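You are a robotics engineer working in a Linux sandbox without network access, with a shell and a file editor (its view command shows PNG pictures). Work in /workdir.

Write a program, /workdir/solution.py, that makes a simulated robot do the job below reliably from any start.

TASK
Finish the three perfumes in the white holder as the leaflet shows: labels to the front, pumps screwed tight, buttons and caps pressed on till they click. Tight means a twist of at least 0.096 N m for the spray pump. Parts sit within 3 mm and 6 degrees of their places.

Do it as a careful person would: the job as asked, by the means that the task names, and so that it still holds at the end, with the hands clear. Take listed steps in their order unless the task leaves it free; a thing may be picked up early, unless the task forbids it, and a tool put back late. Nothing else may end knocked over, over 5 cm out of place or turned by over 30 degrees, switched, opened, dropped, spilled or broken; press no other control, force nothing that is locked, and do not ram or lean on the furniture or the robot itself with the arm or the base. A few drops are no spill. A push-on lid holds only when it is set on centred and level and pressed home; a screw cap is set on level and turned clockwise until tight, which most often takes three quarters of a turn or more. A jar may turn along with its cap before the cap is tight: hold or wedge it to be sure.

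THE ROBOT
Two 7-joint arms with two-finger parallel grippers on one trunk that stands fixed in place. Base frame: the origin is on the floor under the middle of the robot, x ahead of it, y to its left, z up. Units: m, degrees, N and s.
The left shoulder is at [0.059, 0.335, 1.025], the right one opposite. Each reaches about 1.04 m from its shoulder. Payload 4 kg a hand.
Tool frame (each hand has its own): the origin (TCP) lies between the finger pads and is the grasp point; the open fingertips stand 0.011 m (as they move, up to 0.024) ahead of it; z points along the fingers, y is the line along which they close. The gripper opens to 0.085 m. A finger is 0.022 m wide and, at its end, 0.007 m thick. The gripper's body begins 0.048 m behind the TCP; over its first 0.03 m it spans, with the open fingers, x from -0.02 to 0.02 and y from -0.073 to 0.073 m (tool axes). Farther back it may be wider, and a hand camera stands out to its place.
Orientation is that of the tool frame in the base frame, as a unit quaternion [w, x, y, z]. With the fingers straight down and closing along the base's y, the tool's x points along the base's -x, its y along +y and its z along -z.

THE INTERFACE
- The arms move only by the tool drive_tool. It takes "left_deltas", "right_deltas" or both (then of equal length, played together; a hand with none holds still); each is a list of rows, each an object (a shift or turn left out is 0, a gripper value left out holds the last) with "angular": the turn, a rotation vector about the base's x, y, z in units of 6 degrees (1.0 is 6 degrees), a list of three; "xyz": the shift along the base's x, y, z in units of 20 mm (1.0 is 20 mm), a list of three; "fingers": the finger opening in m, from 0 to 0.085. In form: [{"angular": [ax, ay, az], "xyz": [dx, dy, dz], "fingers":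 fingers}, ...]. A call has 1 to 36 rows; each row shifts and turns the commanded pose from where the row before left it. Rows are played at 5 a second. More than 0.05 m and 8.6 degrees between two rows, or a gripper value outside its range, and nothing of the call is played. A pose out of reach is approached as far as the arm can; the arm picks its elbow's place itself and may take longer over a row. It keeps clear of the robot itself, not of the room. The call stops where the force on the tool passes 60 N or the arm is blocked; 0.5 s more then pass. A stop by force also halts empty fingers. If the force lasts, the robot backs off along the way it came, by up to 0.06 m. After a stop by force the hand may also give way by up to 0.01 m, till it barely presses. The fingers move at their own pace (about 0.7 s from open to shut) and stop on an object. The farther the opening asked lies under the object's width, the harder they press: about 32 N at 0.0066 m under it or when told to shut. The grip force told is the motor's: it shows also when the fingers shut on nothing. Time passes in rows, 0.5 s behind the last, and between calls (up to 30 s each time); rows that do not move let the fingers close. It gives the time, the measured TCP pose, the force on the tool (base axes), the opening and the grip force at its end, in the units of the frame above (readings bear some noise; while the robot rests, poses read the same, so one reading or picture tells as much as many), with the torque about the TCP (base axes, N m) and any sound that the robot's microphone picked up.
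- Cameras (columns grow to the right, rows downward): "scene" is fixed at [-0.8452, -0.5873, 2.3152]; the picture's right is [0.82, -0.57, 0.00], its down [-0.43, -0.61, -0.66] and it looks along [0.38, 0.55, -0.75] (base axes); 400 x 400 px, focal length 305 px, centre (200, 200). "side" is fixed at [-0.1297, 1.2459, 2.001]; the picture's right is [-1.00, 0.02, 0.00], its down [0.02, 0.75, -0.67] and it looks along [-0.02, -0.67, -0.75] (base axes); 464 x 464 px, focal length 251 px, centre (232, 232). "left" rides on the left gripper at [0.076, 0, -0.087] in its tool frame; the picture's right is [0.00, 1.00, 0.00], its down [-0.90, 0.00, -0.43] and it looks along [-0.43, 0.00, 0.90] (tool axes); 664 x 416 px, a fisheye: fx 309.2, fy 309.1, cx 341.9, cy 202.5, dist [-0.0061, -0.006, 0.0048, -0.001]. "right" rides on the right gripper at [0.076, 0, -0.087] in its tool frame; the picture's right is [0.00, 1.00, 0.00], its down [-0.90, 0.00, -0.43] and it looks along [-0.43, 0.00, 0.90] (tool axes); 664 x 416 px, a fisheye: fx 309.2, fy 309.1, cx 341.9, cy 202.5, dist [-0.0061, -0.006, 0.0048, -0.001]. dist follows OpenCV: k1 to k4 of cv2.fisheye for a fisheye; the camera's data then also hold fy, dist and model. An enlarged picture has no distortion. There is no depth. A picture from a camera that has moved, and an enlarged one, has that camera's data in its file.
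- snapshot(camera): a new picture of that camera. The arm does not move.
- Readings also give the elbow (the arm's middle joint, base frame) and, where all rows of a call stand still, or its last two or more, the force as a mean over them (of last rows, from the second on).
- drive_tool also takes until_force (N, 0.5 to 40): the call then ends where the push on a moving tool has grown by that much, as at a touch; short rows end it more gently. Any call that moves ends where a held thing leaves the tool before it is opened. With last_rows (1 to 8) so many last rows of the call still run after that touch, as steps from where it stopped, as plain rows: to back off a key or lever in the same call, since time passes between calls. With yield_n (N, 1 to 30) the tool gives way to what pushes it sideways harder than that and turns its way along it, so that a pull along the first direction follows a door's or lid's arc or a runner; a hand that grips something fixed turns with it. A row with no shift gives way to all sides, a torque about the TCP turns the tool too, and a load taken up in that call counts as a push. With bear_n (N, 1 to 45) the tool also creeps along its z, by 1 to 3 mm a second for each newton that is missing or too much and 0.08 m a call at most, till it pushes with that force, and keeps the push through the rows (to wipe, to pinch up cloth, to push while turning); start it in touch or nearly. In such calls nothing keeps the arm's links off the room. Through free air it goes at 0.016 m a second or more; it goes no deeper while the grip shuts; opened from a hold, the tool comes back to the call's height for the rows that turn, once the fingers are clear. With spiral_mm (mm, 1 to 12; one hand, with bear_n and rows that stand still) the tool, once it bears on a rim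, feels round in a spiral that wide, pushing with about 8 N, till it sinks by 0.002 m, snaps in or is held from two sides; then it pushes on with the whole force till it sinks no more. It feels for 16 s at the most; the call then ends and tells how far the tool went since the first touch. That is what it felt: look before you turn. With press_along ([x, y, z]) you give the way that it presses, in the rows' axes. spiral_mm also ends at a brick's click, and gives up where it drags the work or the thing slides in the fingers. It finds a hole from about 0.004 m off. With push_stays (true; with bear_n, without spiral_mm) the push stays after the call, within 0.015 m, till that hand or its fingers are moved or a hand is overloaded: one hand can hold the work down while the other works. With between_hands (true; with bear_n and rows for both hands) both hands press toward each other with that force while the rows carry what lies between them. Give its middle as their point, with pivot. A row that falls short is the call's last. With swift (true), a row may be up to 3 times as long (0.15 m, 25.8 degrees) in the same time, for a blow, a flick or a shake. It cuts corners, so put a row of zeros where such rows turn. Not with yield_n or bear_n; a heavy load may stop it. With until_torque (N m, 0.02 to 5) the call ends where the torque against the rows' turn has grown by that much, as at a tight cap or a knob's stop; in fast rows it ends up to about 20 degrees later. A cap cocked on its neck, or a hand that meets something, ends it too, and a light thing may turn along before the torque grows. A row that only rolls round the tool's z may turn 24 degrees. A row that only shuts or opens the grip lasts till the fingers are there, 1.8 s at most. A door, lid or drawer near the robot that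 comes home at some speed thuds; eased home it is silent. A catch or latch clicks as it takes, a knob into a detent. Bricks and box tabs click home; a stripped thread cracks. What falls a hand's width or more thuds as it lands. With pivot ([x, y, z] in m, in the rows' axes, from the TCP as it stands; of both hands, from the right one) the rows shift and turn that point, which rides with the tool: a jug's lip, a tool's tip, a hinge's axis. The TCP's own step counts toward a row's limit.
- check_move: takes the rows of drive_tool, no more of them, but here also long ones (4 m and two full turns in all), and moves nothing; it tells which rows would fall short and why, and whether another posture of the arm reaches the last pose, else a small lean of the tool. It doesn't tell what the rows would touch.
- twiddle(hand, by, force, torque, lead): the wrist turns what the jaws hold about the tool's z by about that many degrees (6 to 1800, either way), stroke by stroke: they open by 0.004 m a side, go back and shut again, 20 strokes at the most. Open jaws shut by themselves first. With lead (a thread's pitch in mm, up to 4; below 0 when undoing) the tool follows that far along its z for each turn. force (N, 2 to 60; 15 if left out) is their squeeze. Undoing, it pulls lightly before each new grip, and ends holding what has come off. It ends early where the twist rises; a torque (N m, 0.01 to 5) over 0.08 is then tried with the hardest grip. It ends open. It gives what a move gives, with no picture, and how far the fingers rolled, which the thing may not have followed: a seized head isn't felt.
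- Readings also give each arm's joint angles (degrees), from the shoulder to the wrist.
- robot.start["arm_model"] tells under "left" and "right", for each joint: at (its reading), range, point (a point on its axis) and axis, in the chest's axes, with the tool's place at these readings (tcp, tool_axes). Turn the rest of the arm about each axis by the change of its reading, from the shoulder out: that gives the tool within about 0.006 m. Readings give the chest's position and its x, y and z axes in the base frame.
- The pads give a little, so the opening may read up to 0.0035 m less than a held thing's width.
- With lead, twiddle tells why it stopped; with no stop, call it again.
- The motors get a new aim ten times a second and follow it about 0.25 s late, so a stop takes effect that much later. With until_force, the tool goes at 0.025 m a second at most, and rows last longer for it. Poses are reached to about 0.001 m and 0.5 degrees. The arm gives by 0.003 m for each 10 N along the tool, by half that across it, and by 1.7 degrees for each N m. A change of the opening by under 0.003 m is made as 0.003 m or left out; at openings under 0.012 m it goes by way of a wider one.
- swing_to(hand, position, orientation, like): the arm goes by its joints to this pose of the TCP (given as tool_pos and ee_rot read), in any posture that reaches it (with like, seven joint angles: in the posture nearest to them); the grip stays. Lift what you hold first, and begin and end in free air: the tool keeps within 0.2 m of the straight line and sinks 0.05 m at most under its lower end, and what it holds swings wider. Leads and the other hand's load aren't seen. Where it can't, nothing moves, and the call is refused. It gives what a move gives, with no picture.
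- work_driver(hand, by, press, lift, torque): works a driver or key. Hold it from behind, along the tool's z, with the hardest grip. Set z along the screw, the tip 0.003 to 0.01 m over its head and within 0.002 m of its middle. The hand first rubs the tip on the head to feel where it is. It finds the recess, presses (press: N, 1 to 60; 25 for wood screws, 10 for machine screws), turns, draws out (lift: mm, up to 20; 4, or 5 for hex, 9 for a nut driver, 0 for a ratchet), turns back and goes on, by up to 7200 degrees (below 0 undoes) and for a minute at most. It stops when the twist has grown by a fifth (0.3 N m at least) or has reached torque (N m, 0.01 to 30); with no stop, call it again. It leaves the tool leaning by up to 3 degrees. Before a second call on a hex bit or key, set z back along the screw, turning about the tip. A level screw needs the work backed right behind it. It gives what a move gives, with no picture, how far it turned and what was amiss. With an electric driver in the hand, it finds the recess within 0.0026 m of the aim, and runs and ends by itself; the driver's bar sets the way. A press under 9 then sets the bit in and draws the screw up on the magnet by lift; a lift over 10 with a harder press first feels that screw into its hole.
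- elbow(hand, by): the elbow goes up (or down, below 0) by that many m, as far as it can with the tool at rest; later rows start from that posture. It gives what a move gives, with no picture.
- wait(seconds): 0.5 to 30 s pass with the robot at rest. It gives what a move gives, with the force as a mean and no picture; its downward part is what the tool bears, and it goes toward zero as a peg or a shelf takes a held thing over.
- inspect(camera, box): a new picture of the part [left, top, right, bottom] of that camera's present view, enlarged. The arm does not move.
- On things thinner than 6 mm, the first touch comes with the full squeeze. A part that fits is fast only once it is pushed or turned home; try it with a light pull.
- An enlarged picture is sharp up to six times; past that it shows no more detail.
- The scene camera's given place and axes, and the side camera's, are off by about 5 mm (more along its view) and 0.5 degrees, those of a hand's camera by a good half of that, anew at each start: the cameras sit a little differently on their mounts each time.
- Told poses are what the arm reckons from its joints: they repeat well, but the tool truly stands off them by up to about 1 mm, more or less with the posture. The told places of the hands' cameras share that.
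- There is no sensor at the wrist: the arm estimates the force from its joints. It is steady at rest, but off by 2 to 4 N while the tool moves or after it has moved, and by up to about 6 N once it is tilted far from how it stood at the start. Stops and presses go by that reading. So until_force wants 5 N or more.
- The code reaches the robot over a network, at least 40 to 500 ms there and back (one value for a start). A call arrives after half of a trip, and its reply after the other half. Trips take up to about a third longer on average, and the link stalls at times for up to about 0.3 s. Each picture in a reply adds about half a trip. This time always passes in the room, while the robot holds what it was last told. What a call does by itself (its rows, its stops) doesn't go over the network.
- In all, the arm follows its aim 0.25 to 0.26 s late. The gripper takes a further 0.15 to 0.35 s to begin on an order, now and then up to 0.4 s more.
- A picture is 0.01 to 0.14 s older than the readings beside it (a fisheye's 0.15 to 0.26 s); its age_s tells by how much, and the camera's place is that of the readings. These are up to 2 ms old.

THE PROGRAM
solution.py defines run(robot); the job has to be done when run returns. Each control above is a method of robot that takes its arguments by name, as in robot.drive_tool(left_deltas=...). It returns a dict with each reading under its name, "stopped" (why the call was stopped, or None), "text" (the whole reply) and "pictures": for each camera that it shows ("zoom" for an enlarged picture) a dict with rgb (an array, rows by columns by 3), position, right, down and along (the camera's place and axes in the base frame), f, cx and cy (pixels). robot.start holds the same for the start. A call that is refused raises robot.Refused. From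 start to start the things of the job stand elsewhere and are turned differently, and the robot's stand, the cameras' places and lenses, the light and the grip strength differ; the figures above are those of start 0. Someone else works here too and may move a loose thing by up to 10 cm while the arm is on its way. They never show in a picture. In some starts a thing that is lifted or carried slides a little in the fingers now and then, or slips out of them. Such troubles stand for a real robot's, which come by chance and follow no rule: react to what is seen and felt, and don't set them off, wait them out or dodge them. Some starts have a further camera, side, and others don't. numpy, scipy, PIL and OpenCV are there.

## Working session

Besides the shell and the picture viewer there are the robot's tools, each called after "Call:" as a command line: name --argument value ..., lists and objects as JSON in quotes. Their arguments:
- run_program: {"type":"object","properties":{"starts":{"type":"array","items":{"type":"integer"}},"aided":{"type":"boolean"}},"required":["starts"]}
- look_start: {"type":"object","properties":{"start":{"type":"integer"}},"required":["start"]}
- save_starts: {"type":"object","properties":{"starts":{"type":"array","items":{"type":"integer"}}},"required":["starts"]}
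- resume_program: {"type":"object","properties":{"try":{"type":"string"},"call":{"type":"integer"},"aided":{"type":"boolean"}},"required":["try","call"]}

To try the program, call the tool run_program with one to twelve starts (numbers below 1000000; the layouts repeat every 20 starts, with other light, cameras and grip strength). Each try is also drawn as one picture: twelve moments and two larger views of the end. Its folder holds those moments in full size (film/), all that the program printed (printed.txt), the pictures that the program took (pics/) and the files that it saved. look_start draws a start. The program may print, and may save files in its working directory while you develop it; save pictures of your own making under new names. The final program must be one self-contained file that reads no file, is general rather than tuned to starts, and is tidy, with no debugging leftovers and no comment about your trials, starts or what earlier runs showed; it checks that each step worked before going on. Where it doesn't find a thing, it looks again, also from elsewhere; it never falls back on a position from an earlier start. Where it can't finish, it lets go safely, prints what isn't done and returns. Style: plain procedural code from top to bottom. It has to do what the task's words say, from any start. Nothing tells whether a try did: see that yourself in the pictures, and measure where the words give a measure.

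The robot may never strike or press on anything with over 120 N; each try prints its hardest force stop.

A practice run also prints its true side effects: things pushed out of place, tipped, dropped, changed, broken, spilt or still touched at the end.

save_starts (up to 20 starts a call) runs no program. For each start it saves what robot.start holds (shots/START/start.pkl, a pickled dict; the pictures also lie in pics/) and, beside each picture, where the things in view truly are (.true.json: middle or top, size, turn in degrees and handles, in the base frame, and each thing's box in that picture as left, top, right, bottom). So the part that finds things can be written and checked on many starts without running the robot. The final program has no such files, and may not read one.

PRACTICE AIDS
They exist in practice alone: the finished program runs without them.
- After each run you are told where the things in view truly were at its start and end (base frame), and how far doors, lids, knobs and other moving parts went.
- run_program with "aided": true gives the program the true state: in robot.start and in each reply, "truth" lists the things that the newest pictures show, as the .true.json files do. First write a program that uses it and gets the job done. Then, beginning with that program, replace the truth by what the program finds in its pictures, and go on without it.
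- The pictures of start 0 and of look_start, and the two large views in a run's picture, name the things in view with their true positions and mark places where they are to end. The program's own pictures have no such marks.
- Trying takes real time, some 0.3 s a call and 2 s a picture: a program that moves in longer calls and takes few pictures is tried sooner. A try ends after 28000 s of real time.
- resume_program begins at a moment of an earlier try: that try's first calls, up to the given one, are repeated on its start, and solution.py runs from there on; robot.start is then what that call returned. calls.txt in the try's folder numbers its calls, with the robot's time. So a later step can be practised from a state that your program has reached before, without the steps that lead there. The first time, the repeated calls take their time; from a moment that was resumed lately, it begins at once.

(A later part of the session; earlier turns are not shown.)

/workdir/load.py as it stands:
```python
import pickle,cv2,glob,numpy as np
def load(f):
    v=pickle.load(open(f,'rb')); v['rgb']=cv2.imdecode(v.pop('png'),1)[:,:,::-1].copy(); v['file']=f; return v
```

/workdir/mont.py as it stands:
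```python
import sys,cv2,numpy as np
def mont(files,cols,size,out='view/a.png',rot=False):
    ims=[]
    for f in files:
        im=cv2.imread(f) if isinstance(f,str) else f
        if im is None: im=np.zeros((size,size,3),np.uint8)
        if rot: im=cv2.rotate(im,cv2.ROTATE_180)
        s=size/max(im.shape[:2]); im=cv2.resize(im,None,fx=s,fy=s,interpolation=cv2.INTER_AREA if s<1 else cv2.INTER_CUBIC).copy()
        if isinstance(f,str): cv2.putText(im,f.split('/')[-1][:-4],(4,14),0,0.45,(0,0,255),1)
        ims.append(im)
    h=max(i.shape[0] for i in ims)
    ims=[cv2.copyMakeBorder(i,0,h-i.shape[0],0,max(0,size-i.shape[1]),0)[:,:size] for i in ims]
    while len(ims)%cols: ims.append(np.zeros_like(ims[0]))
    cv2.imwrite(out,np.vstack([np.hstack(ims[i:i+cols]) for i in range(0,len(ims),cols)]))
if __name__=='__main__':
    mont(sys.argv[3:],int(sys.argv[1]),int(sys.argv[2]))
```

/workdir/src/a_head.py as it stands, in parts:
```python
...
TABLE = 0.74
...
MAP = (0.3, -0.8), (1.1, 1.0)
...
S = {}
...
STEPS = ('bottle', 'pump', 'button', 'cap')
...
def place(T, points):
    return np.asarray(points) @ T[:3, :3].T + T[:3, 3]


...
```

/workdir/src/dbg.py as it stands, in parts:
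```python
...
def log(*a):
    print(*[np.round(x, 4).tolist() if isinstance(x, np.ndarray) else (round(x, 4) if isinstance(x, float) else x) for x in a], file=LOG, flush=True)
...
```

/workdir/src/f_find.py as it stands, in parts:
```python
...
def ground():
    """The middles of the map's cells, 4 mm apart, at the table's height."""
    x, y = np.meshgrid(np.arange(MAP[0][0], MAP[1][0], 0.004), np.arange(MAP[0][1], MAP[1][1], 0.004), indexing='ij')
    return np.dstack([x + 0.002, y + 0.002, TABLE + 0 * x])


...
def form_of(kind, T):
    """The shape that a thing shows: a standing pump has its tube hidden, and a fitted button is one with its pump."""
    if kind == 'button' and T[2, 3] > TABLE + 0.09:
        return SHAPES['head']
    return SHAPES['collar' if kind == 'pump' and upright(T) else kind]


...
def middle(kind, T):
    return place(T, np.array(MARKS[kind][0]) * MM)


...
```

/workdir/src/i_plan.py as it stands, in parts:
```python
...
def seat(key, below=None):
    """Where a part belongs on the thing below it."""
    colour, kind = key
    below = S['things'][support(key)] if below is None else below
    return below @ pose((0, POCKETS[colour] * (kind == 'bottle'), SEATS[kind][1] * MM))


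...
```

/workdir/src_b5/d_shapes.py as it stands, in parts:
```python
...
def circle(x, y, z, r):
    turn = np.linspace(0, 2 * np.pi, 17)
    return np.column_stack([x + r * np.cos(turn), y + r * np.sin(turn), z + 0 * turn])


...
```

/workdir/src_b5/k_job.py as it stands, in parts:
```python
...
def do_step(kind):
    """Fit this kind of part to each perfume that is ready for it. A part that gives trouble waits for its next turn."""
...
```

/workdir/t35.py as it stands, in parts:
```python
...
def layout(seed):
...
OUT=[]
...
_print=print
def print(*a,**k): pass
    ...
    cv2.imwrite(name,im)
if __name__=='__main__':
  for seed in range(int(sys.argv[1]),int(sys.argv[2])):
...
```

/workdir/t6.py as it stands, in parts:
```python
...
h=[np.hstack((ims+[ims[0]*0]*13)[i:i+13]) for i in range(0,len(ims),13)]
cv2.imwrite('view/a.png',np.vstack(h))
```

Call:
run_program --starts '[1000,1002,1003,1006,1007,1008,1012,1013,1016,1017]' --aided true

```text
start 1000: the program ran to its end; ended at 1594 s after 1055 calls; force stops 0; side effects: none; picture: runs/031_start1000/film.png
truly, at the start (base frame, m): square bottle middle [0.781, 0.209, 0.78], turned -178.0 degrees; square bottle middle [0.613, 0.537, 0.78], turned -172.0 degrees; square bottle middle [0.611, 0.6, 0.78], turned 16.0 degrees; spray pump middle [0.539, -0.155, 0.787], turned -94.0 degrees; spray button middle [0.545, 0.279, 0.748], turned -57.0 degrees; tall overcap middle [0.668, -0.116, 0.756], turned 134.0 degrees; spray pump middle [0.579, 0.067, 0.757], turned -81.0 degrees; spray button middle [0.569, 0.166, 0.748], turned -61.0 degrees; tall overcap middle [0.683, 0.026, 0.756], turned 174.0 degrees; spray pump middle [0.543, -0.097, 0.787], turned -94.0 degrees; spray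 button middle [0.616, 0.24, 0.746], turned 130.0 degrees; tall overcap middle [0.745, -0.093, 0.756], turned -113.0 degrees; pump rest middle [0.543, -0.097, 0.77], turned -94.0 degrees
truly, at the end (base frame, m): square bottle middle [0.685, 0.31, 0.788], turned -90.0 degrees; square bottle middle [0.685, 0.229, 0.788], turned -89.0 degrees; square bottle middle [0.685, 0.15, 0.788], turned -89.0 degrees; spray pump middle [0.634, 0.214, 0.758], turned -176.0 degrees; spray button middle [0.667, 0.495, 0.748], turned -42.0 degrees; tall overcap middle [0.668, -0.116, 0.756], turned 134.0 degrees; spray pump middle [0.685, 0.229, 0.802], turned -76.0 degrees; spray button middle [0.685, 0.229, 0.845], turned -49.0 degrees; tall overcap middle [0.685, 0.229, 0.84], turned 175.0 degrees; spray pump middle [0.685, 0.15, 0.802], turned -125.0 degrees; spray button middle [0.685, 0.15, 0.845], turned 56.0 degrees; tall overcap middle [0.685, 0.15, 0.84], turned -140.0 degrees; pressure gauge middle [0.605, 0.715, 0.766], turned -90.0 degrees; gauge rest middle [0.605, 0.715, 0.748], turned -90.0 degrees
purple pump: dropped for practice
green pump: dropped for practice
pink pump: dropped for practice
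not done: the pump of the pink perfume
not done: the button of the pink perfume
not done: the cap of the pink perfume

start 1002: the program ran to its end; ended at 1483 s after 890 calls; force stops 0; side effects: none; picture: runs/031_start1002/film.png
truly, at the start (base frame, m): square bottle middle [0.749, -0.01, 0.78], turned -27.0 degrees; square bottle middle [0.767, 0.229, 0.78], turned -146.0 degrees; square bottle middle [0.625, 0.101, 0.78], turned 157.0 degrees; spray pump middle [0.556, -0.468, 0.787], turned -85.0 degrees; spray button middle [0.619, -0.065, 0.748], turned -61.0 degrees; tall overcap middle [0.723, -0.274, 0.756], turned -152.0 degrees; spray pump middle [0.547, -0.211, 0.757], turned -130.0 degrees; spray button middle [0.531, -0.128, 0.746], turned -128.0 degrees; tall overcap middle [0.722, -0.403, 0.756], turned -61.0 degrees; spray pump middle [0.582, -0.279, 0.758], turned -59.0 degrees; spray button middle [0.566, -0.015, 0.748], turned -66.0 degrees; tall overcap middle [0.809, -0.119, 0.756], turned 58.0 degrees; pump rest middle [0.55, -0.411, 0.77], turned -85.0 degrees
truly, at the end (base frame, m): square bottle middle [0.685, 0.011, 0.788], turned -90.0 degrees; square bottle middle [0.685, -0.069, 0.788], turned -90.0 degrees; square bottle middle [0.685, -0.15, 0.788], turned -89.0 degrees; spray pump middle [0.556, -0.468, 0.787], turned -85.0 degrees; spray button middle [0.619, -0.065, 0.748], turned -61.0 degrees; tall overcap middle [0.742, -0.308, 0.756], turned -61.0 degrees; spray pump middle [0.685, -0.069, 0.802], turned -166.0 degrees; spray button middle [0.685, -0.069, 0.845], turned 153.0 degrees; tall overcap middle [0.685, -0.069, 0.84], turned 3.0 degrees; spray pump middle [0.685, -0.15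, 0.802], turned -86.0 degrees; spray button middle [0.685, -0.15, 0.845], turned 26.0 degrees; tall overcap middle [0.685, -0.15, 0.84], turned -169.0 degrees; pump rest middle [0.55, -0.411, 0.77], turned -85.0 degrees; inlet frame middle [0.565, 0.55, 0.746], turned -90.0 degrees; pressure gauge middle [0.605, 0.415, 0.766], turned -90.0 degrees; gauge rest middle [0.605, 0.415, 0.748], turned -90.0 degrees
green bottle: dropped for practice
pink bottle: dropped for practice
pink bottle: it is nowhere to be seen
pink bottle: it is nowhere to be seen
purple pump: dropped for practice
purple button: dropped for practice
green cap: dropped for practice
not done: the bottle of the pink perfume
not done: the pump of the pink perfume
not done: the button of the pink perfume
not done: the cap of the pink perfume

start 1003: the program ran to its end; ended at 2223 s after 1291 calls; force stops 0; side effects: none; picture: runs/031_start1003/film.png
truly, at the start (base frame, m): square bottle middle [0.696, 0.337, 0.78], turned 88.0 degrees; square bottle middle [0.546, 0.304, 0.78], turned -63.0 degrees; square bottle middle [0.617, 0.282, 0.78], turned 119.0 degrees; spray pump middle [0.597, -0.247, 0.787], turned -112.0 degrees; spray button middle [0.592, 0.129, 0.748], turned -84.0 degrees; tall overcap middle [0.731, -0.198, 0.756], turned 82.0 degrees; spray pump middle [0.58, -0.068, 0.757], turned -69.0 degrees; spray button middle [0.664, -0.061, 0.746], turned -61.0 degrees; tall overcap middle [0.519, -0.276, 0.756], turned 146.0 degrees; spray pump middle [0.618, -0.193, 0.787], turned -112.0 degrees; spray button middle [0.558, 0.192, 0.746], turned 80.0 degrees; tall overcap middle [0.603, 0.012, 0.756], turned -169.0 degrees; pump rest middle [0.618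, -0.193, 0.77], turned -112.0 degrees
truly, at the end (base frame, m): square bottle middle [0.685, 0.209, 0.788], turned -90.0 degrees; square bottle middle [0.563, 0.107, 0.755], turned -91.0 degrees; square bottle middle [0.685, 0.05, 0.788], turned -88.0 degrees; spray pump middle [0.696, 0.109, 0.784], turned 21.0 degrees; spray button middle [0.592, 0.139, 0.748], turned -76.0 degrees; tall overcap middle [0.731, -0.198, 0.756], turned 82.0 degrees; spray pump middle [0.58, -0.068, 0.757], turned -69.0 degrees; tall overcap middle [0.519, -0.276, 0.756], turned 146.0 degrees; spray pump middle [0.685, 0.05, 0.802], turned -104.0 degrees; spray button middle [0.685, 0.05, 0.847], turned 180.0 degrees; tall overcap middle [0.603, 0.012, 0.756], turned -169.0 degrees; pressure gauge middle [0.605, 0.615, 0.766], turned -90.0 degrees; gauge rest middle [0.605, 0.615, 0.748], turned -90.0 degrees; inlet frame middle [0.565, 0.75, 0.746], turned -90.0 degrees; inlet frame middle [0.655, 0.75, 0.746], turned -90.0 degrees
green bottle: dropped for practice
green bottle: it is nowhere to be seen
pink bottle: dropped for practice
green bottle: it is nowhere to be seen
pink pump: dropped for practice
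pink pump: it does not go into its place
setting down: a move was stopped: stopped in row 7 (right hand): the held thing left the tool; the commanded pose is now the measured one
pink pump: it is nowhere to be seen
pink pump: it is nowhere to be seen
purple button: dropped for practice
purple button: it is nowhere to be seen
purple button: it is nowhere to be seen
not done: the bottle of the green perfume
not done: the pump of the green perfume
not done: the pump of the pink perfume
not done: the button of the purple perfume
not done: the button of the green perfume
not done: the button of the pink perfume
not done: the cap of the purple perfume
not done: the cap of the green perfume
not done: the cap of the pink perfume

start 1006: the program ran to its end; ended at 1322 s after 913 calls; force stops 0; side effects: none; picture: runs/031_start1006/film.png
truly, at the start (base frame, m): square bottle middle [0.748, 0.225, 0.78], turned 44.0 degrees; square bottle middle [0.597, 0.259, 0.78], turned -19.0 degrees; square bottle middle [0.577, 0.059, 0.78], turned -162.0 degrees; spray pump middle [0.554, -0.403, 0.787], turned -95.0 degrees; spray button middle [0.516, -0.034, 0.748], turned -104.0 degrees; tall overcap middle [0.649, -0.321, 0.756], turned -5.0 degrees; spray pump middle [0.589, -0.185, 0.757], turned -137.0 degrees; spray button middle [0.541, -0.072, 0.748], turned -92.0 degrees; tall overcap middle [0.726, -0.348, 0.756], turned -18.0 degrees; spray pump middle [0.56, -0.345, 0.787], turned -95.0 degrees; spray button middle [0.674, 0.204, 0.746], turned -78.0 degrees; tall overcap middle [0.691, -0.218, 0.756], turned -139.0 degrees; pump rest middle [0.56, -0.345, 0.77], turned -95.0 degrees
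truly, at the end (base frame, m): square bottle middle [0.684, 0.06, 0.788], turned -90.0 degrees; square bottle middle [0.684, -0.03, 0.793], turned -90.0 degrees; square bottle middle [0.685, -0.101, 0.788], turned -90.0 degrees; spray pump middle [0.684, 0.06, 0.802], turned -60.0 degrees; spray button middle [0.684, 0.06, 0.845], turned -100.0 degrees; tall overcap middle [0.684, 0.06, 0.84], turned -160.0 degrees; spray pump middle [0.589, -0.185, 0.757], turned -137.0 degrees; spray button middle [0.541, -0.072, 0.748], turned -92.0 degrees; tall overcap middle [0.726, -0.348, 0.756], turned -18.0 degrees; spray pump middle [0.685, -0.101, 0.806], turned -76.0 degrees; spray button middle [0.674, 0.204, 0.746], turned -78.0 degrees; tall overcap middle [0.691, -0.218, 0.756], turned -139.0 degrees; pressure gauge middle [0.605, 0.465, 0.766], turned -90.0 degrees; inlet frame middle [0.565, 0.6, 0.746], turned -90.0 degrees; gauge rest middle [0.605, 0.465, 0.748], turned -90.0 degrees; pump rest middle [0.56, -0.345, 0.77], turned -95.0 degrees
green bottle: dropped for practice
green bottle: it is nowhere to be seen
green bottle: it is nowhere to be seen
purple pump: dropped for practice
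purple pump: it is nowhere to be seen
purple pump: it is nowhere to be seen
pink button: it is no longer there
pink cap: dropped for practice
not done: the bottle of the green perfume
not done: the pump of the purple perfume
not done: the pump of the green perfume
not done: the button of the purple perfume
not done: the button of the green perfume
not done: the cap of the purple perfume
not done: the cap of the green perfume

start 1007: the program crashed; ended at 3317 s after 2129 calls; force stops 0; side effects: none; picture: runs/031_start1007/film.png
truly, at the start (base frame, m): square bottle middle [0.779, 0.298, 0.78], turned 178.0 degrees; square bottle middle [0.718, 0.228, 0.78], turned -17.0 degrees; square bottle middle [0.544, 0.146, 0.78], turned -79.0 degrees; spray pump middle [0.658, -0.327, 0.787], turned -87.0 degrees; spray button middle [0.544, 0.091, 0.746], turned 179.0 degrees; tall overcap middle [0.604, -0.104, 0.756], turned 113.0 degrees; spray pump middle [0.554, -0.217, 0.758], turned 170.0 degrees; spray button middle [0.52, 0.049, 0.746], turned 52.0 degrees; tall overcap middle [0.757, -0.339, 0.756], turned 127.0 degrees; spray pump middle [0.654, -0.269, 0.787], turned -87.0 degrees; spray button middle [0.586, 0.024, 0.746], turned -27.0 degrees; tall overcap middle [0.744, -0.19, 0.756], turned 37.0 degrees; pump rest middle [0.654, -0.269, 0.77], turned -87.0 degrees; leaflet middle [0.933, 0.092, 0.873], turned -93.0 degrees
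truly, at the end (base frame, m): square bottle middle [0.685, 0.106, 0.791], turned -90.0 degrees; square bottle middle [0.686, 0.029, 0.788], turned -90.0 degrees; square bottle middle [0.652, -0.049, 0.804], turned -91.0 degrees; spray pump middle [0.658, -0.327, 0.787], turned -87.0 degrees; spray button middle [0.544, 0.091, 0.746], turned 179.0 degrees; tall overcap middle [0.553, -0.327, 0.756], turned 0.0 degrees; spray pump middle [0.62, -0.154, 0.763], turned 67.0 degrees; spray button middle [0.52, 0.049, 0.746], turned 52.0 degrees; tall overcap middle [0.757, -0.339, 0.756], turned 127.0 degrees; spray pump middle [0.654, -0.269, 0.787], turned -87.0 degrees; spray button middle [0.557, -0.036, 0.746], turned 134.0 degrees; tall overcap middle [0.744, -0.19, 0.756], turned 37.0 degrees; pressure gauge middle [0.605, 0.515, 0.766], turned -90.0 degrees; gauge rest middle [0.605, 0.515, 0.748], turned -90.0 degrees; inlet frame middle [0.655, 0.65, 0.746], turned -90.0 degrees; inlet frame middle [0.565, 0.65, 0.746], turned -90.0 degrees
purple bottle: dropped for practice
pink bottle: dropped for practice
pink bottle: it is nowhere to be seen
pink bottle: it is nowhere to be seen
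purple bottle: it is nowhere to be seen
purple bottle: it is nowhere to be seen
green pump: dropped for practice
green pump: it is nowhere to be seen
green pump: it is nowhere to be seen
too many attempts

start 1008: the program ran to its end; ended at 1713 s after 982 calls; force stops 0; side effects: none; picture: runs/031_start1008/film.png
truly, at the start (base frame, m): square bottle middle [0.634, 0.322, 0.78], turned 36.0 degrees; square bottle middle [0.764, 0.147, 0.78], turned 118.0 degrees; square bottle middle [0.698, 0.439, 0.78], turned -97.0 degrees; spray pump middle [0.547, -0.272, 0.787], turned -96.0 degrees; spray button middle [0.562, 0.101, 0.746], turned 100.0 degrees; tall overcap middle [0.755, -0.205, 0.756], turned -127.0 degrees; spray pump middle [0.616, 0.05, 0.758], turned -63.0 degrees; spray button middle [0.543, 0.038, 0.746], turned -98.0 degrees; tall overcap middle [0.625, -0.031, 0.756], turned -28.0 degrees; spray pump middle [0.553, -0.214, 0.787], turned -96.0 degrees; spray button middle [0.596, 0.196, 0.746], turned 39.0 degrees; tall overcap middle [0.51, 0.09, 0.756], turned -120.0 degrees; pump rest middle [0.553, -0.214, 0.77], turned -96.0 degrees
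truly, at the end (base frame, m): square bottle middle [0.685, 0.209, 0.788], turned -89.0 degrees; square bottle middle [0.686, 0.129, 0.788], turned -90.0 degrees; square bottle middle [0.685, 0.05, 0.788], turned -89.0 degrees; spray pump middle [0.685, 0.209, 0.802], turned -59.0 degrees; spray button middle [0.685, 0.209, 0.845], turned -134.0 degrees; tall overcap middle [0.685, 0.209, 0.84], turned -90.0 degrees; spray pump middle [0.669, 0.104, 0.782], turned 48.0 degrees; spray button middle [0.543, 0.038, 0.746], turned -98.0 degrees; tall overcap middle [0.625, -0.031, 0.756], turned -28.0 degrees; spray pump middle [0.685, 0.05, 0.802], turned 120.0 degrees; spray button middle [0.685, 0.05, 0.845], turned 148.0 degrees; tall overcap middle [0.685, 0.05, 0.84], turned 104.0 degrees; pressure gauge middle [0.605, 0.615, 0.766], turned -90.0 degrees; gauge rest middle [0.605, 0.615, 0.748], turned -90.0 degrees; inlet frame middle [0.565, 0.75, 0.746], turned -90.0 degrees; pump rest middle [0.553, -0.214, 0.77], turned -96.0 degrees
purple pump: dropped for practice
green pump: dropped for practice
green pump: it is nowhere to be seen
green pump: it is nowhere to be seen
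purple cap: dropped for practice
pink cap: dropped for practice
not done: the pump of the green perfume
not done: the button of the green perfume
not done: the cap of the green perfume

start 1012: the program ran to its end; ended at 1923 s after 1193 calls; force stops 0; side effects: none; picture: runs/031_start1012/film.png
truly, at the start (base frame, m): square bottle middle [0.671, 0.406, 0.78], turned -78.0 degrees; square bottle middle [0.748, 0.176, 0.78], turned -113.0 degrees; square bottle middle [0.582, 0.532, 0.78], turned -104.0 degrees; spray pump middle [0.619, -0.285, 0.757], turned -63.0 degrees; spray button middle [0.544, 0.117, 0.746], turned 13.0 degrees; tall overcap middle [0.511, -0.109, 0.756], turned 54.0 degrees; spray pump middle [0.582, -0.083, 0.787], turned -87.0 degrees; spray button middle [0.573, 0.066, 0.746], turned -171.0 degrees; tall overcap middle [0.51, -0.224, 0.756], turned -104.0 degrees; spray pump middle [0.586, -0.141, 0.787], turned -87.0 degrees; spray button middle [0.589, 0.254, 0.746], turned 86.0 degrees; tall overcap middle [0.701, -0.16, 0.756], turned -24.0 degrees; pump rest middle [0.586, -0.141, 0.77], turned -87.0 degrees
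truly, at the end (base frame, m): square bottle middle [0.685, 0.209, 0.788], turned -89.0 degrees; square bottle middle [0.685, 0.13, 0.788], turned -89.0 degrees; square bottle middle [0.685, 0.05, 0.788], turned -88.0 degrees; spray pump middle [0.685, 0.209, 0.803], turned -158.0 degrees; spray button middle [0.685, 0.209, 0.846], turned 170.0 degrees; tall overcap middle [0.685, 0.209, 0.84], turned 167.0 degrees; spray pump middle [0.685, 0.13, 0.802], turned -59.0 degrees; spray button middle [0.685, 0.13, 0.845], turned -87.0 degrees; tall overcap middle [0.685, 0.13, 0.84], turned -116.0 degrees; spray pump middle [0.685, 0.05, 0.802], turned 136.0 degrees; spray button middle [0.685, 0.05, 0.847], turned 149.0 degrees; tall overcap middle [0.701, -0.16, 0.756], turned -24.0 degrees; pressure gauge middle [0.605, 0.615, 0.766], turned -90.0 degrees; gauge rest middle [0.605, 0.615, 0.748], turned -90.0 degrees; inlet frame middle [0.565, 0.75, 0.746], turned -90.0 degrees; inlet frame middle [0.655, 0.75, 0.746], turned -90.0 degrees
purple bottle: dropped for practice
pink bottle: dropped for practice
purple pump: dropped for practice
purple button: dropped for practice
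purple button: it is nowhere to be seen
green button: dropped for practice
purple button: it is nowhere to be seen
green cap: dropped for practice
not done: the button of the purple perfume
not done: the cap of the purple perfume

start 1013: the program ran to its end; ended at 1437 s after 845 calls; force stops 0; side effects: none; picture: runs/031_start1013/film.png
truly, at the start (base frame, m): square bottle middle [0.79, 0.163, 0.78], turned -87.0 degrees; square bottle middle [0.712, 0.399, 0.78], turned 95.0 degrees; square bottle middle [0.552, 0.167, 0.78], turned 118.0 degrees; spray pump middle [0.561, -0.306, 0.757], turned -81.0 degrees; spray button middle [0.521, -0.019, 0.746], turned -124.0 degrees; tall overcap middle [0.609, -0.051, 0.756], turned 48.0 degrees; spray pump middle [0.56, -0.17, 0.758], turned -172.0 degrees; spray button middle [0.556, -0.053, 0.746], turned 172.0 degrees; tall overcap middle [0.775, -0.096, 0.756], turned -97.0 degrees; spray pump middle [0.696, -0.174, 0.787], turned -87.0 degrees; spray button middle [0.602, 0.124, 0.746], turned 152.0 degrees; tall overcap middle [0.587, 0.05, 0.756], turned -52.0 degrees; pump rest middle [0.696, -0.174, 0.77], turned -87.0 degrees
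truly, at the end (base frame, m): square bottle middle [0.685, 0.16, 0.788], turned -89.0 degrees; square bottle middle [0.685, 0.08, 0.788], turned -90.0 degrees; square bottle middle [0.685, 0.0, 0.788], turned -89.0 degrees; spray pump middle [0.685, 0.16, 0.802], turned 74.0 degrees; spray button middle [0.685, 0.16, 0.845], turned 92.0 degrees; tall overcap middle [0.685, 0.16, 0.84], turned 165.0 degrees; spray pump middle [0.638, 0.105, 0.757], turned -164.0 degrees; spray button middle [0.556, -0.053, 0.746], turned 172.0 degrees; tall overcap middle [0.775, -0.096, 0.756], turned -97.0 degrees; spray pump middle [0.685, 0.0, 0.802], turned -74.0 degrees; spray button middle [0.685, 0.0, 0.845], turned 134.0 degrees; tall overcap middle [0.685, 0.0, 0.84], turned 103.0 degrees; pressure gauge middle [0.605, 0.565, 0.766], turned -90.0 degrees; gauge rest middle [0.605, 0.565, 0.748], turned -90.0 degrees; inlet frame middle [0.565, 0.7, 0.746], turned -90.0 degrees; inlet frame middle [0.655, 0.7, 0.746], turned -90.0 degrees
pink bottle: dropped for practice
green pump: dropped for practice
pink pump: dropped for practice
green pump: dropped for practice
green pump: no hand can take it where it is
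green pump: no hand can take it where it is
green pump: no hand can take it where it is
green pump: no hand can take it where it is
pink button: dropped for practice
not done: the pump of the green perfume
not done: the button of the green perfume
not done: the cap of the green perfume

start 1016: the program ran to its end; ended at 2142 s after 1146 calls; force stops 0; side effects: none; picture: runs/031_start1016/film.png
truly, at the start (base frame, m): square bottle middle [0.689, 0.338, 0.78], turned 112.0 degrees; square bottle middle [0.558, 0.149, 0.78], turned 8.0 degrees; square bottle middle [0.594, 0.332, 0.78], turned -75.0 degrees; spray pump middle [0.558, -0.369, 0.787], turned -93.0 degrees; spray button middle [0.533, -0.044, 0.746], turned -22.0 degrees; tall overcap middle [0.744, -0.122, 0.756], turned 56.0 degrees; spray pump middle [0.589, -0.154, 0.758], turned 134.0 degrees; spray button middle [0.571, 0.018, 0.746], turned 3.0 degrees; tall overcap middle [0.746, -0.23, 0.756], turned 22.0 degrees; spray pump middle [0.564, -0.253, 0.787], turned -107.0 degrees; spray button middle [0.566, 0.055, 0.746], turned 5.0 degrees; tall overcap middle [0.662, -0.182, 0.756], turned -179.0 degrees; pump rest middle [0.562, -0.311, 0.77], turned -93.0 degrees; pressure gauge middle [0.605, 0.515, 0.766], turned -90.0 degrees; gauge rest middle [0.605, 0.515, 0.748], turned -90.0 degrees
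truly, at the end (base frame, m): square bottle middle [0.685, 0.109, 0.788], turned -89.0 degrees; square bottle middle [0.656, -0.169, 0.755], turned -132.0 degrees; square bottle middle [0.686, -0.05, 0.788], turned -90.0 degrees; spray pump middle [0.685, 0.109, 0.802], turned 106.0 degrees; spray button middle [0.685, 0.109, 0.845], turned 167.0 degrees; tall overcap middle [0.685, 0.109, 0.84], turned -150.0 degrees; spray pump middle [0.589, -0.154, 0.758], turned 134.0 degrees; spray button middle [0.571, 0.018, 0.746], turned 3.0 degrees; tall overcap middle [0.779, -0.3, 0.756], turned 114.0 degrees; spray pump middle [0.686, -0.05, 0.802], turned -88.0 degrees; spray button middle [0.686, -0.05, 0.845], turned 149.0 degrees; tall overcap middle [0.686, -0.05, 0.84], turned -14.0 degrees; pressure gauge middle [0.605, 0.515, 0.766], turned -90.0 degrees; gauge rest middle [0.605, 0.515, 0.748], turned -90.0 degrees; inlet frame middle [0.565, 0.65, 0.746], turned -90.0 degrees; pump rest middle [0.562, -0.311, 0.77], turned -93.0 degrees
purple pump: a move was stopped: the pose is out of reach
green bottle: dropped for practice
green bottle: it is nowhere to be seen
pink bottle: dropped for practice
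green bottle: it is nowhere to be seen
pink pump: dropped for practice
pink pump: it does not go into its place
pink pump: it does not go into its place
purple cap: dropped for practice
not done: the bottle of the green perfume
not done: the pump of the green perfume
not done: the button of the green perfume
not done: the cap of the green perfume

start 1017: the program ran to its end; ended at 1247 s after 768 calls; force stops 0; side effects: none; picture: runs/031_start1017/film.png
truly, at the start (base frame, m): square bottle middle [0.589, 0.257, 0.78], turned 8.0 degrees; square bottle middle [0.76, 0.285, 0.78], turned 136.0 degrees; square bottle middle [0.547, 0.428, 0.78], turned -108.0 degrees; spray pump middle [0.688, -0.26, 0.787], turned -66.0 degrees; spray button middle [0.572, 0.208, 0.746], turned 14.0 degrees; tall overcap middle [0.811, -0.172, 0.756], turned -124.0 degrees; spray pump middle [0.542, -0.035, 0.758], turned 123.0 degrees; spray button middle [0.545, 0.135, 0.746], turned 63.0 degrees; tall overcap middle [0.518, -0.194, 0.756], turned 85.0 degrees; spray pump middle [0.665, -0.207, 0.787], turned -66.0 degrees; spray button middle [0.614, 0.198, 0.746], turned 108.0 degrees; tall overcap middle [0.641, -0.072, 0.756], turned 172.0 degrees; pump rest middle [0.665, -0.207, 0.77], turned -66.0 degrees; pressure gauge middle [0.605, 0.615, 0.766], turned -90.0 degrees
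truly, at the end (base frame, m): square bottle middle [0.685, 0.21, 0.788], turned -89.0 degrees; square bottle middle [0.685, 0.13, 0.788], turned -89.0 degrees; square bottle middle [0.685, 0.05, 0.788], turned -89.0 degrees; spray pump middle [0.685, 0.21, 0.802], turned -28.0 degrees; spray button middle [0.685, 0.21, 0.845], turned 164.0 degrees; tall overcap middle [0.685, 0.21, 0.84], turned -170.0 degrees; spray pump middle [0.685, 0.13, 0.802], turned 169.0 degrees; spray button middle [0.685, 0.13, 0.845], turned -169.0 degrees; tall overcap middle [0.685, 0.13, 0.84], turned -167.0 degrees; spray pump middle [0.685, 0.05, 0.802], turned -44.0 degrees; spray button middle [0.685, 0.05, 0.845], turned -175.0 degrees; tall overcap middle [0.685, 0.05, 0.84], turned -135.0 degrees; pressure gauge middle [0.605, 0.615, 0.766], turned -90.0 degrees; gauge rest middle [0.605, 0.615, 0.748], turned -90.0 degrees; inlet frame middle [0.565, 0.75, 0.746], turned -90.0 degrees; inlet frame middle [0.655, 0.75, 0.746], turned -90.0 degrees
green bottle: dropped for practice
purple button: it is no longer there
purple cap: dropped for practice
```

```bash
cd /workdir; cat /tmp/r1.txt /tmp/r2.txt | cut -c1-260; cat > t36.py <<'E'
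# drops and where the part truly went
import sys,re,glob,pickle,numpy as np
NAME={'bottle':'square bottle','pump':'spray pump','button':'spray button','cap':'tall overcap'}
for d in sorted(glob.glob(f'runs/{sys.argv[1]}_*')):
    L=open(d+'/log.txt').read().split('\n'); z=0; cp=0
    for i,l in enumerate(L):
        if l.startswith('  zoom'): z=int(l.split()[1])
        if l.startswith('CHECKPOINT'): cp=int(l.split()[1])
        if l.startswith('DROP'):
            c,k=re.findall(r"'(\w+)'",l)[:2]; p,h=[np.array(eval(x)) for x in re.findall(r'\[.*?\]',l)]
            old=[]; new={}
            for n in range(1,z+1): old+=[t for t in pickle.load(open(f'{d}/v{n:03d}.pkl','rb'))['truth'] or [] if t['name']==NAME[k]]
            for n in range(z+1,z+9):
                try:
                    for t in pickle.load(open(f'{d}/v{n:03d}.pkl','rb'))['truth'] or []:
                        if t['name']==NAME[k] and all(np.linalg.norm(np.subtract(t['centre'],o['centre']))>0.003 for o in old[-60:]): new[tuple(np.round(t['centre'],3))]=t
                except FileNotFoundError: pass
            print(d[-4:],'cp',cp,'z',z,c,k,'from',(p-[h[0],h[1],0.74]).round(3),'->',[((np.array(t['centre'])-[0.685,h[1],0.74]).round(3).tolist(),t.get('tilt')) for t in new.values()][-2:])
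E
python t36.py 031; python - <<'E'
import pickle
v=pickle.load(open('/workdir/runs/031_start1003/v030.pkl','rb')); print(v['truth'][:2] if v['truth'] else None)
E
```

```text
100 82s ok grbo:R1.3/30 grpu:3.5 pipu:R6.7/3 pica:R2.6/32 
101 36s ok grbu:R4.7/13 puca:R3.6/32 pica:3.6 
102 24s ok grbu:R3.1/16 
103 28s ok pubo:R1.5/30 grpu:R6.1/3 
104 31s ok grpu:R5.8/3 pica:6.8 
105 30s ok pipu:R6.1/3 
106 23s ok grbo:R1.6/30 
107 34s ok pupu:5.7 grpu:R6.3/3 
108 33s ok puca:R2.6/46 grca:R5.9/46 
109 52s FAIL grpu:R6.4/3 pubu:R4.0/13 pibu:R3.9/16 T! T! T! T! T! T! T! T! [('pink', 'cap')]
110 21s ok  
111 30s ok puca:R2.7/32 
112 146s ok pipu:R6.0/3 puca:R2.2/32 
113 60s ok pipu:R3.9/22 pibu:R4.1/13 puca:R5.6/46 
114 56s ok pubo:R1.5/46 grca:R1.9/32 
115 45s ok pibu:R3.9/16 puca:R3.0/32 
116 82s ok grpu:R3.6/22 pipu:R4.7/22 pibu:R5.7/13 
117 56s ok pibu:R3.1/13 grca:R2.4/32 
118 143s ok grpu:R6.3/3 pipu:R3.8/22 pibu:3.6 puca:4.9 grca:R2.7/32 
119 92s ok grpu:R3.5/22 grbu:3.8 puca:R2.4/32 grca:R3.1/46 pica:R6.5/32 
120 49s ok pica:R3.0/46 
121 60s ok grpu:R4.2/22 puca:R2.8/46 
122 76s ok pibo:R1.5/46 pipu:R6.1/3 grca:R2.5/46 pica:R5.4/32 
123 79s FAIL pubu:R4.3/16 T! T! T! T! T! T! T! [('pink', 'button'), ('pink', 'cap')]
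124 59s ok pibu:R3.1/16 pica:R4.7/32 
125 72s ok grpu:R6.0/3 pubu:R3.4/16 
126 190s FAIL grbo:R1.9/30 pipu:R3.8/22 grca:R2.6/32 grca:R2.6/32 grca:R2.6/32 grca:R2.6/32 grca:R2.6/32 grca:R2.6/32 grca:R2.6/32 grca:R2.6/32 puca:R3.2/46 [('pink', 'button'), ('pink', 'cap')]
127 82s ok grbu:3.9 
128 66s ok pipu:R3.7/22 grca:R3.1/46 pica:R3.4/46 
129 44s ok pibo:R1.3/30 pica:R2.7/46 
130 92s FAIL pica:R1.9/32 T! T! T! T! T! T! grca:R2.4/46 [('purple', 'button'), ('purple', 'cap')]
131 153s ok grpu:R6.2/3 pipu:4.4 puca:R5.5/46 
132 135s ok pibo:R1.3/46 grpu:R6.1/3 pibu:3.7 
133 134s ok grpu:R4.0/22 grca:R2.5/32 
134 68s ok puca:3.5 grca:R2.8/32 
135 93s ok grpu:3.6 pubu:R6.0/16 pica:R4.1/46 
136 70s ok pubu:R3.4/16 grca:R3.6/32 
137 58s ok puca:R2.5/32 
138 123s ok grpu:R6.1/22 puca:R4.0/46 pica:7.4 
139 31s ok pubo:R1.6/46 pubo:R2.6/46 
140 120s FAIL grpu:R5.8/3 pica:R7.7/32 grbu:R4.4/13 T! T! T! T! T! T! pibu:R7.3/13 T! T! T! T! T! T! T! grca:R1.9/32 [('pink', 'pump'), ('purple', 'button'), ('pink', 'button'), ('purple', 'cap'), ('pink', 'cap')]
141 63s ok pubo:R1.5/30 grpu:R5.9/22 puca:R2.8/46 pica:R2.9/46 
142 45s ok pipu:R4.7/22 grbu:R3.7/16 pica:R1.9/32 
143 24s ok grpu:R5.8/3 pibu:4.8 
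144 45s ok grpu:R6.0/3 pubu:R4.5/13 grca:R2.5/46 
145 42s ok grbo:R3.0/30 grpu:R3.5/22 pipu:R4.9/22 puca:R3.2/46 pica:R2.2/46 
146 50s ok grbo:R1.7/46 grpu:R4.2/22 pipu:R6.0/3 grca:R3.4/46 
147 82s FAIL puca:6.0 T! pica:R2.7/46 T! T! T! T! T! T! T! [('green', 'cap')]
148 62s ok  
149 63s ok grca:R2.4/32 
150 58s ok pibu:R3.7/16 grca:R2.8/46 
151 85s ok pupu:R7.5/3 grpu:3.7 pica:R3.0/46 
152 62s ok grpu:R6.2/3 pica:R5.2/32 
153 52s ok pibo:R1.3/46 grpu:R6.0/3 
154 82s ok grpu:R3.6/22 puca:5.5 
155 87s FAIL grpu:R10.6/3 T! T! T! T! T! T! T! T! [('green', 'button'), ('green', 'cap')]
156 85s ok pibu:R3.5/16 grca:R2.6/46 pica:R3.8/46 
157 93s ok pipu:R6.4/3 pubu:3.5 grbu:R4.2/16 puca:R3.1/32 
158 53s ok pica:R6.6/32 
159 53s ok puca:R2.6/32 pica:R3.3/32 
160 41s ok grpu:R6.8/3 pica:R3.1/32 
161 52s ok grpu:R5.8/3 
162 49s ok pibo:R2.3/46 grca:R3.6/46 
163 56s ok grca:R3.3/46 
164 189s FAIL grpu:R6.8/3 pipu:R6.6/3 puca:R2.2/32 puca:R2.1/32 puca:R2.1/32 puca:R2.1/32 puca:R2.1/32 puca:R2.1/32 puca:R2.1/32 pica:R7.9/32 [('green', 'button'), ('green', 'cap')]
165 77s ok  
166 53s ok pipu:6.5 
167 27s ok  
168 56s ok pubo:R1.5/46 pipu:R6.0/3 
169 54s ok pipu:5.0 pica:R3.4/32 
170 34s ok  
171 183s ok pipu:R4.7/22 pibu:R2.8/16 puca:R2.7/32 pica:R3.8/46 
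172 384s FAIL pipu:R7.1/3 grbu:R7.5/13 puca:R7.1/32 puca:R7.0/32 T! T! T! T! [('green', 'pump'), ('green', 'button'), ('green', 'cap')]
173 117s ok grpu:R6.2/3 puca:7.0 grca:R2.3/46 
174 59s ok pubu:3.9 puca:R3.5/32 
175 99s ok grpu:R3.5/22 puca:R5.6/46 pica:R2.9/46 
176 41s ok pipu:6.0 pibu:R4.0/16 
177 76s ok pibo:R1.4/30 grpu:R3.6/22 grca:R3.1/32 pica:R1.9/32 
178 60s FAIL T! grbu:R5.6/16 T! T! T! T! T! T! T! pica:R3.4/46 [('purple', 'button'), ('purple', 'cap')]
179 62s FAIL grbo:R1.5/46 T! T! T! T! T! T! T! T! puca:R3.2/32 [('green', 'button'), ('green', 'cap')]
1000 cp 4 z 29 purple pump from [-0.11  -0.308  0.131] -> [([-0.089, -0.317, 0.017], 104)]
1000 cp 5 z 39 green pump from [-0.004 -0.     0.152] -> [([-0.049, -0.027, 0.02], 110)]
1000 cp 6 z 81 pink pump from [-0.052 -0.056  0.101] -> [([-0.049, -0.017, 0.02], 109)]
1002 cp 2 z 24 green bottle from [0.057 0.214 0.015] -> [([0.051, 0.199, 0.04], 0)]
1002 cp 3 z 36 pink bottle from [0.    0.08  0.034] -> [([0.0, 0.081, 0.048], 0)]
1002 cp 12 z 81 purple pump from [-0.038 -0.154  0.072] -> [([0.033, -0.178, 0.018], 105)]
1002 cp 16 z 113 purple button from [-0.09  -0.024  0.016] -> [([-0.083, -0.036, 0.006], 90)]
1002 cp 20 z 143 green cap from [0.019 0.001 0.124] -> [([0.134, 0.02, 0.016], 90)]
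1003 cp 2 z 17 green bottle from [-0.015  0.     0.042] -> [([-0.023, 0.002, 0.064], 0)]
1003 cp 3 z 38 pink bottle from [0.015 0.221 0.015] -> [([0.015, 0.216, 0.04], 0)]
1003 cp 13 z 75 pink pump from [ 0.025 -0.276  0.069] -> [([0.079, -0.147, 0.017], 104)]
1003 cp 21 z 164 purple button from [-0.    -0.079  0.114] -> [([0.0, -0.079, 0.107], 0)]
1006 cp 2 z 19 green bottle from [-0.001 -0.     0.033] -> [([-0.001, -0.01, 0.053], 24)]
1006 cp 11 z 65 purple pump from [ 0.    -0.081  0.152] -> [([0.0, -0.081, 0.066], 0)]
1006 cp 22 z 153 pink cap from [-0.078 -0.021  0.05 ] -> [([-0.069, -0.003, 0.016], 90)]
1007 cp 1 z 11 purple bottle from [-0.025 -0.08   0.042] -> [([-0.033, -0.077, 0.064], 0)]
1007 cp 3 z 60 pink bottle from [-0.001  0.081  0.033] -> [([0.0, 0.077, 0.051], 8)]
1007 cp 18 z 297 green pump from [-0.085 -0.188  0.03 ] -> [([-0.065, -0.183, 0.023], 118)]
1008 cp 5 z 33 purple pump from [ 0.001 -0.268  0.069] -> [([0.123, -0.247, 0.017], 104)]
1008 cp 6 z 43 green pump from [-0.053 -0.019  0.08 ] -> [([-0.016, -0.025, 0.042], 106)]
1008 cp 18 z 137 purple cap from [ 0.014 -0.073  0.132] -> [([0.068, -0.02, 0.016], 90)]
1008 cp 19 z 147 pink cap from [0.01  0.083 0.132] -> [([0.145, 0.192, 0.016], 90)]
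1012 cp 1 z 11 purple bottle from [-0.065  0.216  0.015] -> [([-0.067, 0.204, 0.04], 0)]
1012 cp 3 z 27 pink bottle from [0.006 0.166 0.035] -> [([0.009, 0.176, 0.04], 0)]
1012 cp 6 z 49 purple pump from [-0.013 -0.072  0.152] -> [([0.111, -0.054, 0.017], 104)]
1012 cp 11 z 92 purple button from [-0.001 -0.079  0.114] -> [([0.0, -0.08, 0.107], 0)]
1012 cp 12 z 132 green button from [-0.034 -0.014  0.112] -> [([-0.105, 0.088, 0.006], 90)]
1012 cp 22 z 185 green cap from [-0.113 -0.414  0.04 ] -> [([-0.109, -0.429, 0.016], 90)]
1013 cp 3 z 30 pink bottle from [0.079 0.083 0.029] -> [([0.098, 0.084, 0.04], 0)]
1013 cp 6 z 55 green pump from [-0.01  -0.002  0.152] -> [([-0.051, 0.03, 0.018], 105)]
1013 cp 7 z 65 pink pump from [-0.099 -0.198  0.046] -> [([-0.085, -0.183, 0.017], 104)]
1013 cp 10 z 85 purple cap from [-0.075  0.079  0.048] -> [([-0.068, 0.079, 0.016], 90)]
1013 cp 18 z 119 pink button from [-0.136 -0.072  0.022] -> [([-0.141, -0.092, 0.006], 90)]
1016 cp 2 z 43 green bottle from [-0.025  0.     0.035] -> [([-0.025, 0.001, 0.064], 0)]
1016 cp 3 z 64 pink bottle from [0.018 0.145 0.042] -> [([0.028, 0.166, 0.04], 0)]
1016 cp 13 z 101 pink pump from [-0.07  -0.328  0.077] -> [([-0.044, -0.326, 0.017], 104)]
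1016 cp 20 z 177 purple cap from [ 0.116 -0.229  0.031] -> [([0.124, -0.205, 0.015], 90)]
1017 cp 2 z 17 green bottle from [0.074 0.071 0.042] -> [([0.076, 0.071, 0.04], 0)]
1017 cp 13 z 105 purple cap from [-0.119 -0.201  0.014] -> [([-0.12, -0.18, 0.015], 90)]
[{'name': 'square bottle', 'centre': [0.696, 0.337, 0.78], 'size': [0.046, 0.03, 0.08], 'yaw': 88.0, 'tilt': 0, 'foot_top_z': [0.74, 0.82]}, {'name': 'square bottle', 'centre': [0.662, 0.131, 0.804], 'size': [0.046, 0.03, 0.08], 'yaw': -94.0, 'tilt': 0, 'foot_top_z': [0.764, 0.844]}]
```

```bash
cd /workdir && cat > t37.py <<'E'
# state at the dead end
src=open('/workdir/t35.py').read().split("if __name__")[0]; exec(src)
class Stop(Exception): pass
def make_room(key):
    S['stuck']=key; raise Stop
for seed in map(int,sys.argv[1:]):
    layout(seed); S['robot']=R; OUT.clear(); n=0
    while True:
        try:
            for kind in STEPS: do_step(kind)
            break
        except Stop:
            key=S['stuck']; n+=1
            pickle.dump({k:v for k,v in S.items() if k!='robot'},open(f'/tmp/stuck{seed}_{n}.pkl','wb')); _print(seed,n,key,S['things'][key][:3,3].round(3),S['things'][key][:3,2].round(2),flush=True)
            S['things'][key]=seat(key); S['seated'].add(key); S['fitted'].add(key)
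E
(OMP_NUM_THREADS=1 python t37.py 109 123 126 130 140 > /tmp/a.txt 2>&1 & OMP_NUM_THREADS=1 python t37.py 147 155 164 172 178 179 > /tmp/b.txt 2>&1; wait); cat /tmp/a.txt /tmp/b.txt
cat > t38.py <<'E'
from dev import *
def top(key,size=0.2):
    k=3; c=middle(key[1],S['things'][key]); im=np.full((int(size*1000*k/2),)*2+(3,),215,np.uint8)
    def px(p): return np.stack([(c[1]+size/2-p[...,1]),(c[0]+size/2-p[...,0])],-1)*1000*k/2
    for (i,j) in np.argwhere(S['clutter']>0):
        p=px(ground()[i,j]) if False else px(np.array([MAP[0][0]+i*0.004+0.002,MAP[0][1]+j*0.004+0.002])); cv2.circle(im,tuple(p.astype(int)),4,(120,120,120),-1)
    sol=[(place(T,h),kk) for kk,T in S['things'].items() for h in form_of(kk[1],T)['hulls']]
    for s,kk in sorted(sol,key=lambda s:s[0][:,2].max()):
        h=cv2.convexHull(px(s).astype(np.int32)); col=(0,0,255) if kk==key else tuple(int(v) for v in cv2.applyColorMap(np.uint8([[np.sqrt(max(0,s[:,2].max()-TABLE)*1000)*14]]),cv2.COLORMAP_VIRIDIS)[0,0])
        cv2.fillConvexPoly(im,h,col); cv2.polylines(im,[h],True,(0,0,0))
    e=px(np.array([[S['edges'][0],2],[*S['edges']],[2,S['edges'][1]]])); cv2.polylines(im,[e.astype(np.int32)],False,(255,0,0),2)
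    return im
if __name__=='__main__':
    ims=[]
    for f in sorted(glob.glob('/tmp/stuck*.pkl')):
        S.clear(); S.update(pickle.load(open(f,'rb'))); im=top(S['stuck']); cv2.putText(im,f[10:-4]+' '+S['stuck'][1],(3,16),0,0.55,(0,0,0),2); ims.append(cv2.copyMakeBorder(im,1,1,1,1,0))
    ims+=[ims[0]*0]*(-len(ims)%5)
    cv2.imwrite('view/a.png',np.vstack([np.hstack(ims[i:i+5]) for i in range(0,len(ims),5)]))
E
python t38.py
```

```text
109 1 ('pink', 'cap') [0.734 0.006 0.756] [ 0.94 -0.34  0.  ]
123 1 ('pink', 'button') [0.632 0.236 0.746] [-0.7  -0.71  0.  ]
126 1 ('pink', 'button') [ 0.633 -0.078  0.746] [0.46 0.89 0.  ]
130 1 ('purple', 'button') [ 0.635 -0.031  0.746] [-0.35  0.94  0.  ]
140 1 ('pink', 'pump') [ 0.695 -0.007  0.755] [-0.24  0.94 -0.25]
140 2 ('purple', 'button') [0.636 0.348 0.746] [-0.04 -1.    0.  ]
147 1 ('green', 'cap') [ 0.749 -0.265  0.756] [0.77 0.63 0.  ]
155 1 ('green', 'button') [ 0.567 -0.064  0.746] [-0.99 -0.17  0.  ]
164 1 ('green', 'button') [ 0.628 -0.126  0.746] [0.08 1.   0.  ]
172 1 ('green', 'pump') [ 0.621 -0.007  0.755] [ 0.96 -0.15 -0.25]
178 1 ('purple', 'button') [0.663 0.268 0.746] [-0.99  0.1   0.  ]
178 2 ('green', 'button') [0.633 0.057 0.746] [ 0.11 -0.99  0.  ]
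179 1 ('green', 'button') [ 0.522 -0.137  0.746] [ 0.47 -0.88  0.  ]
```

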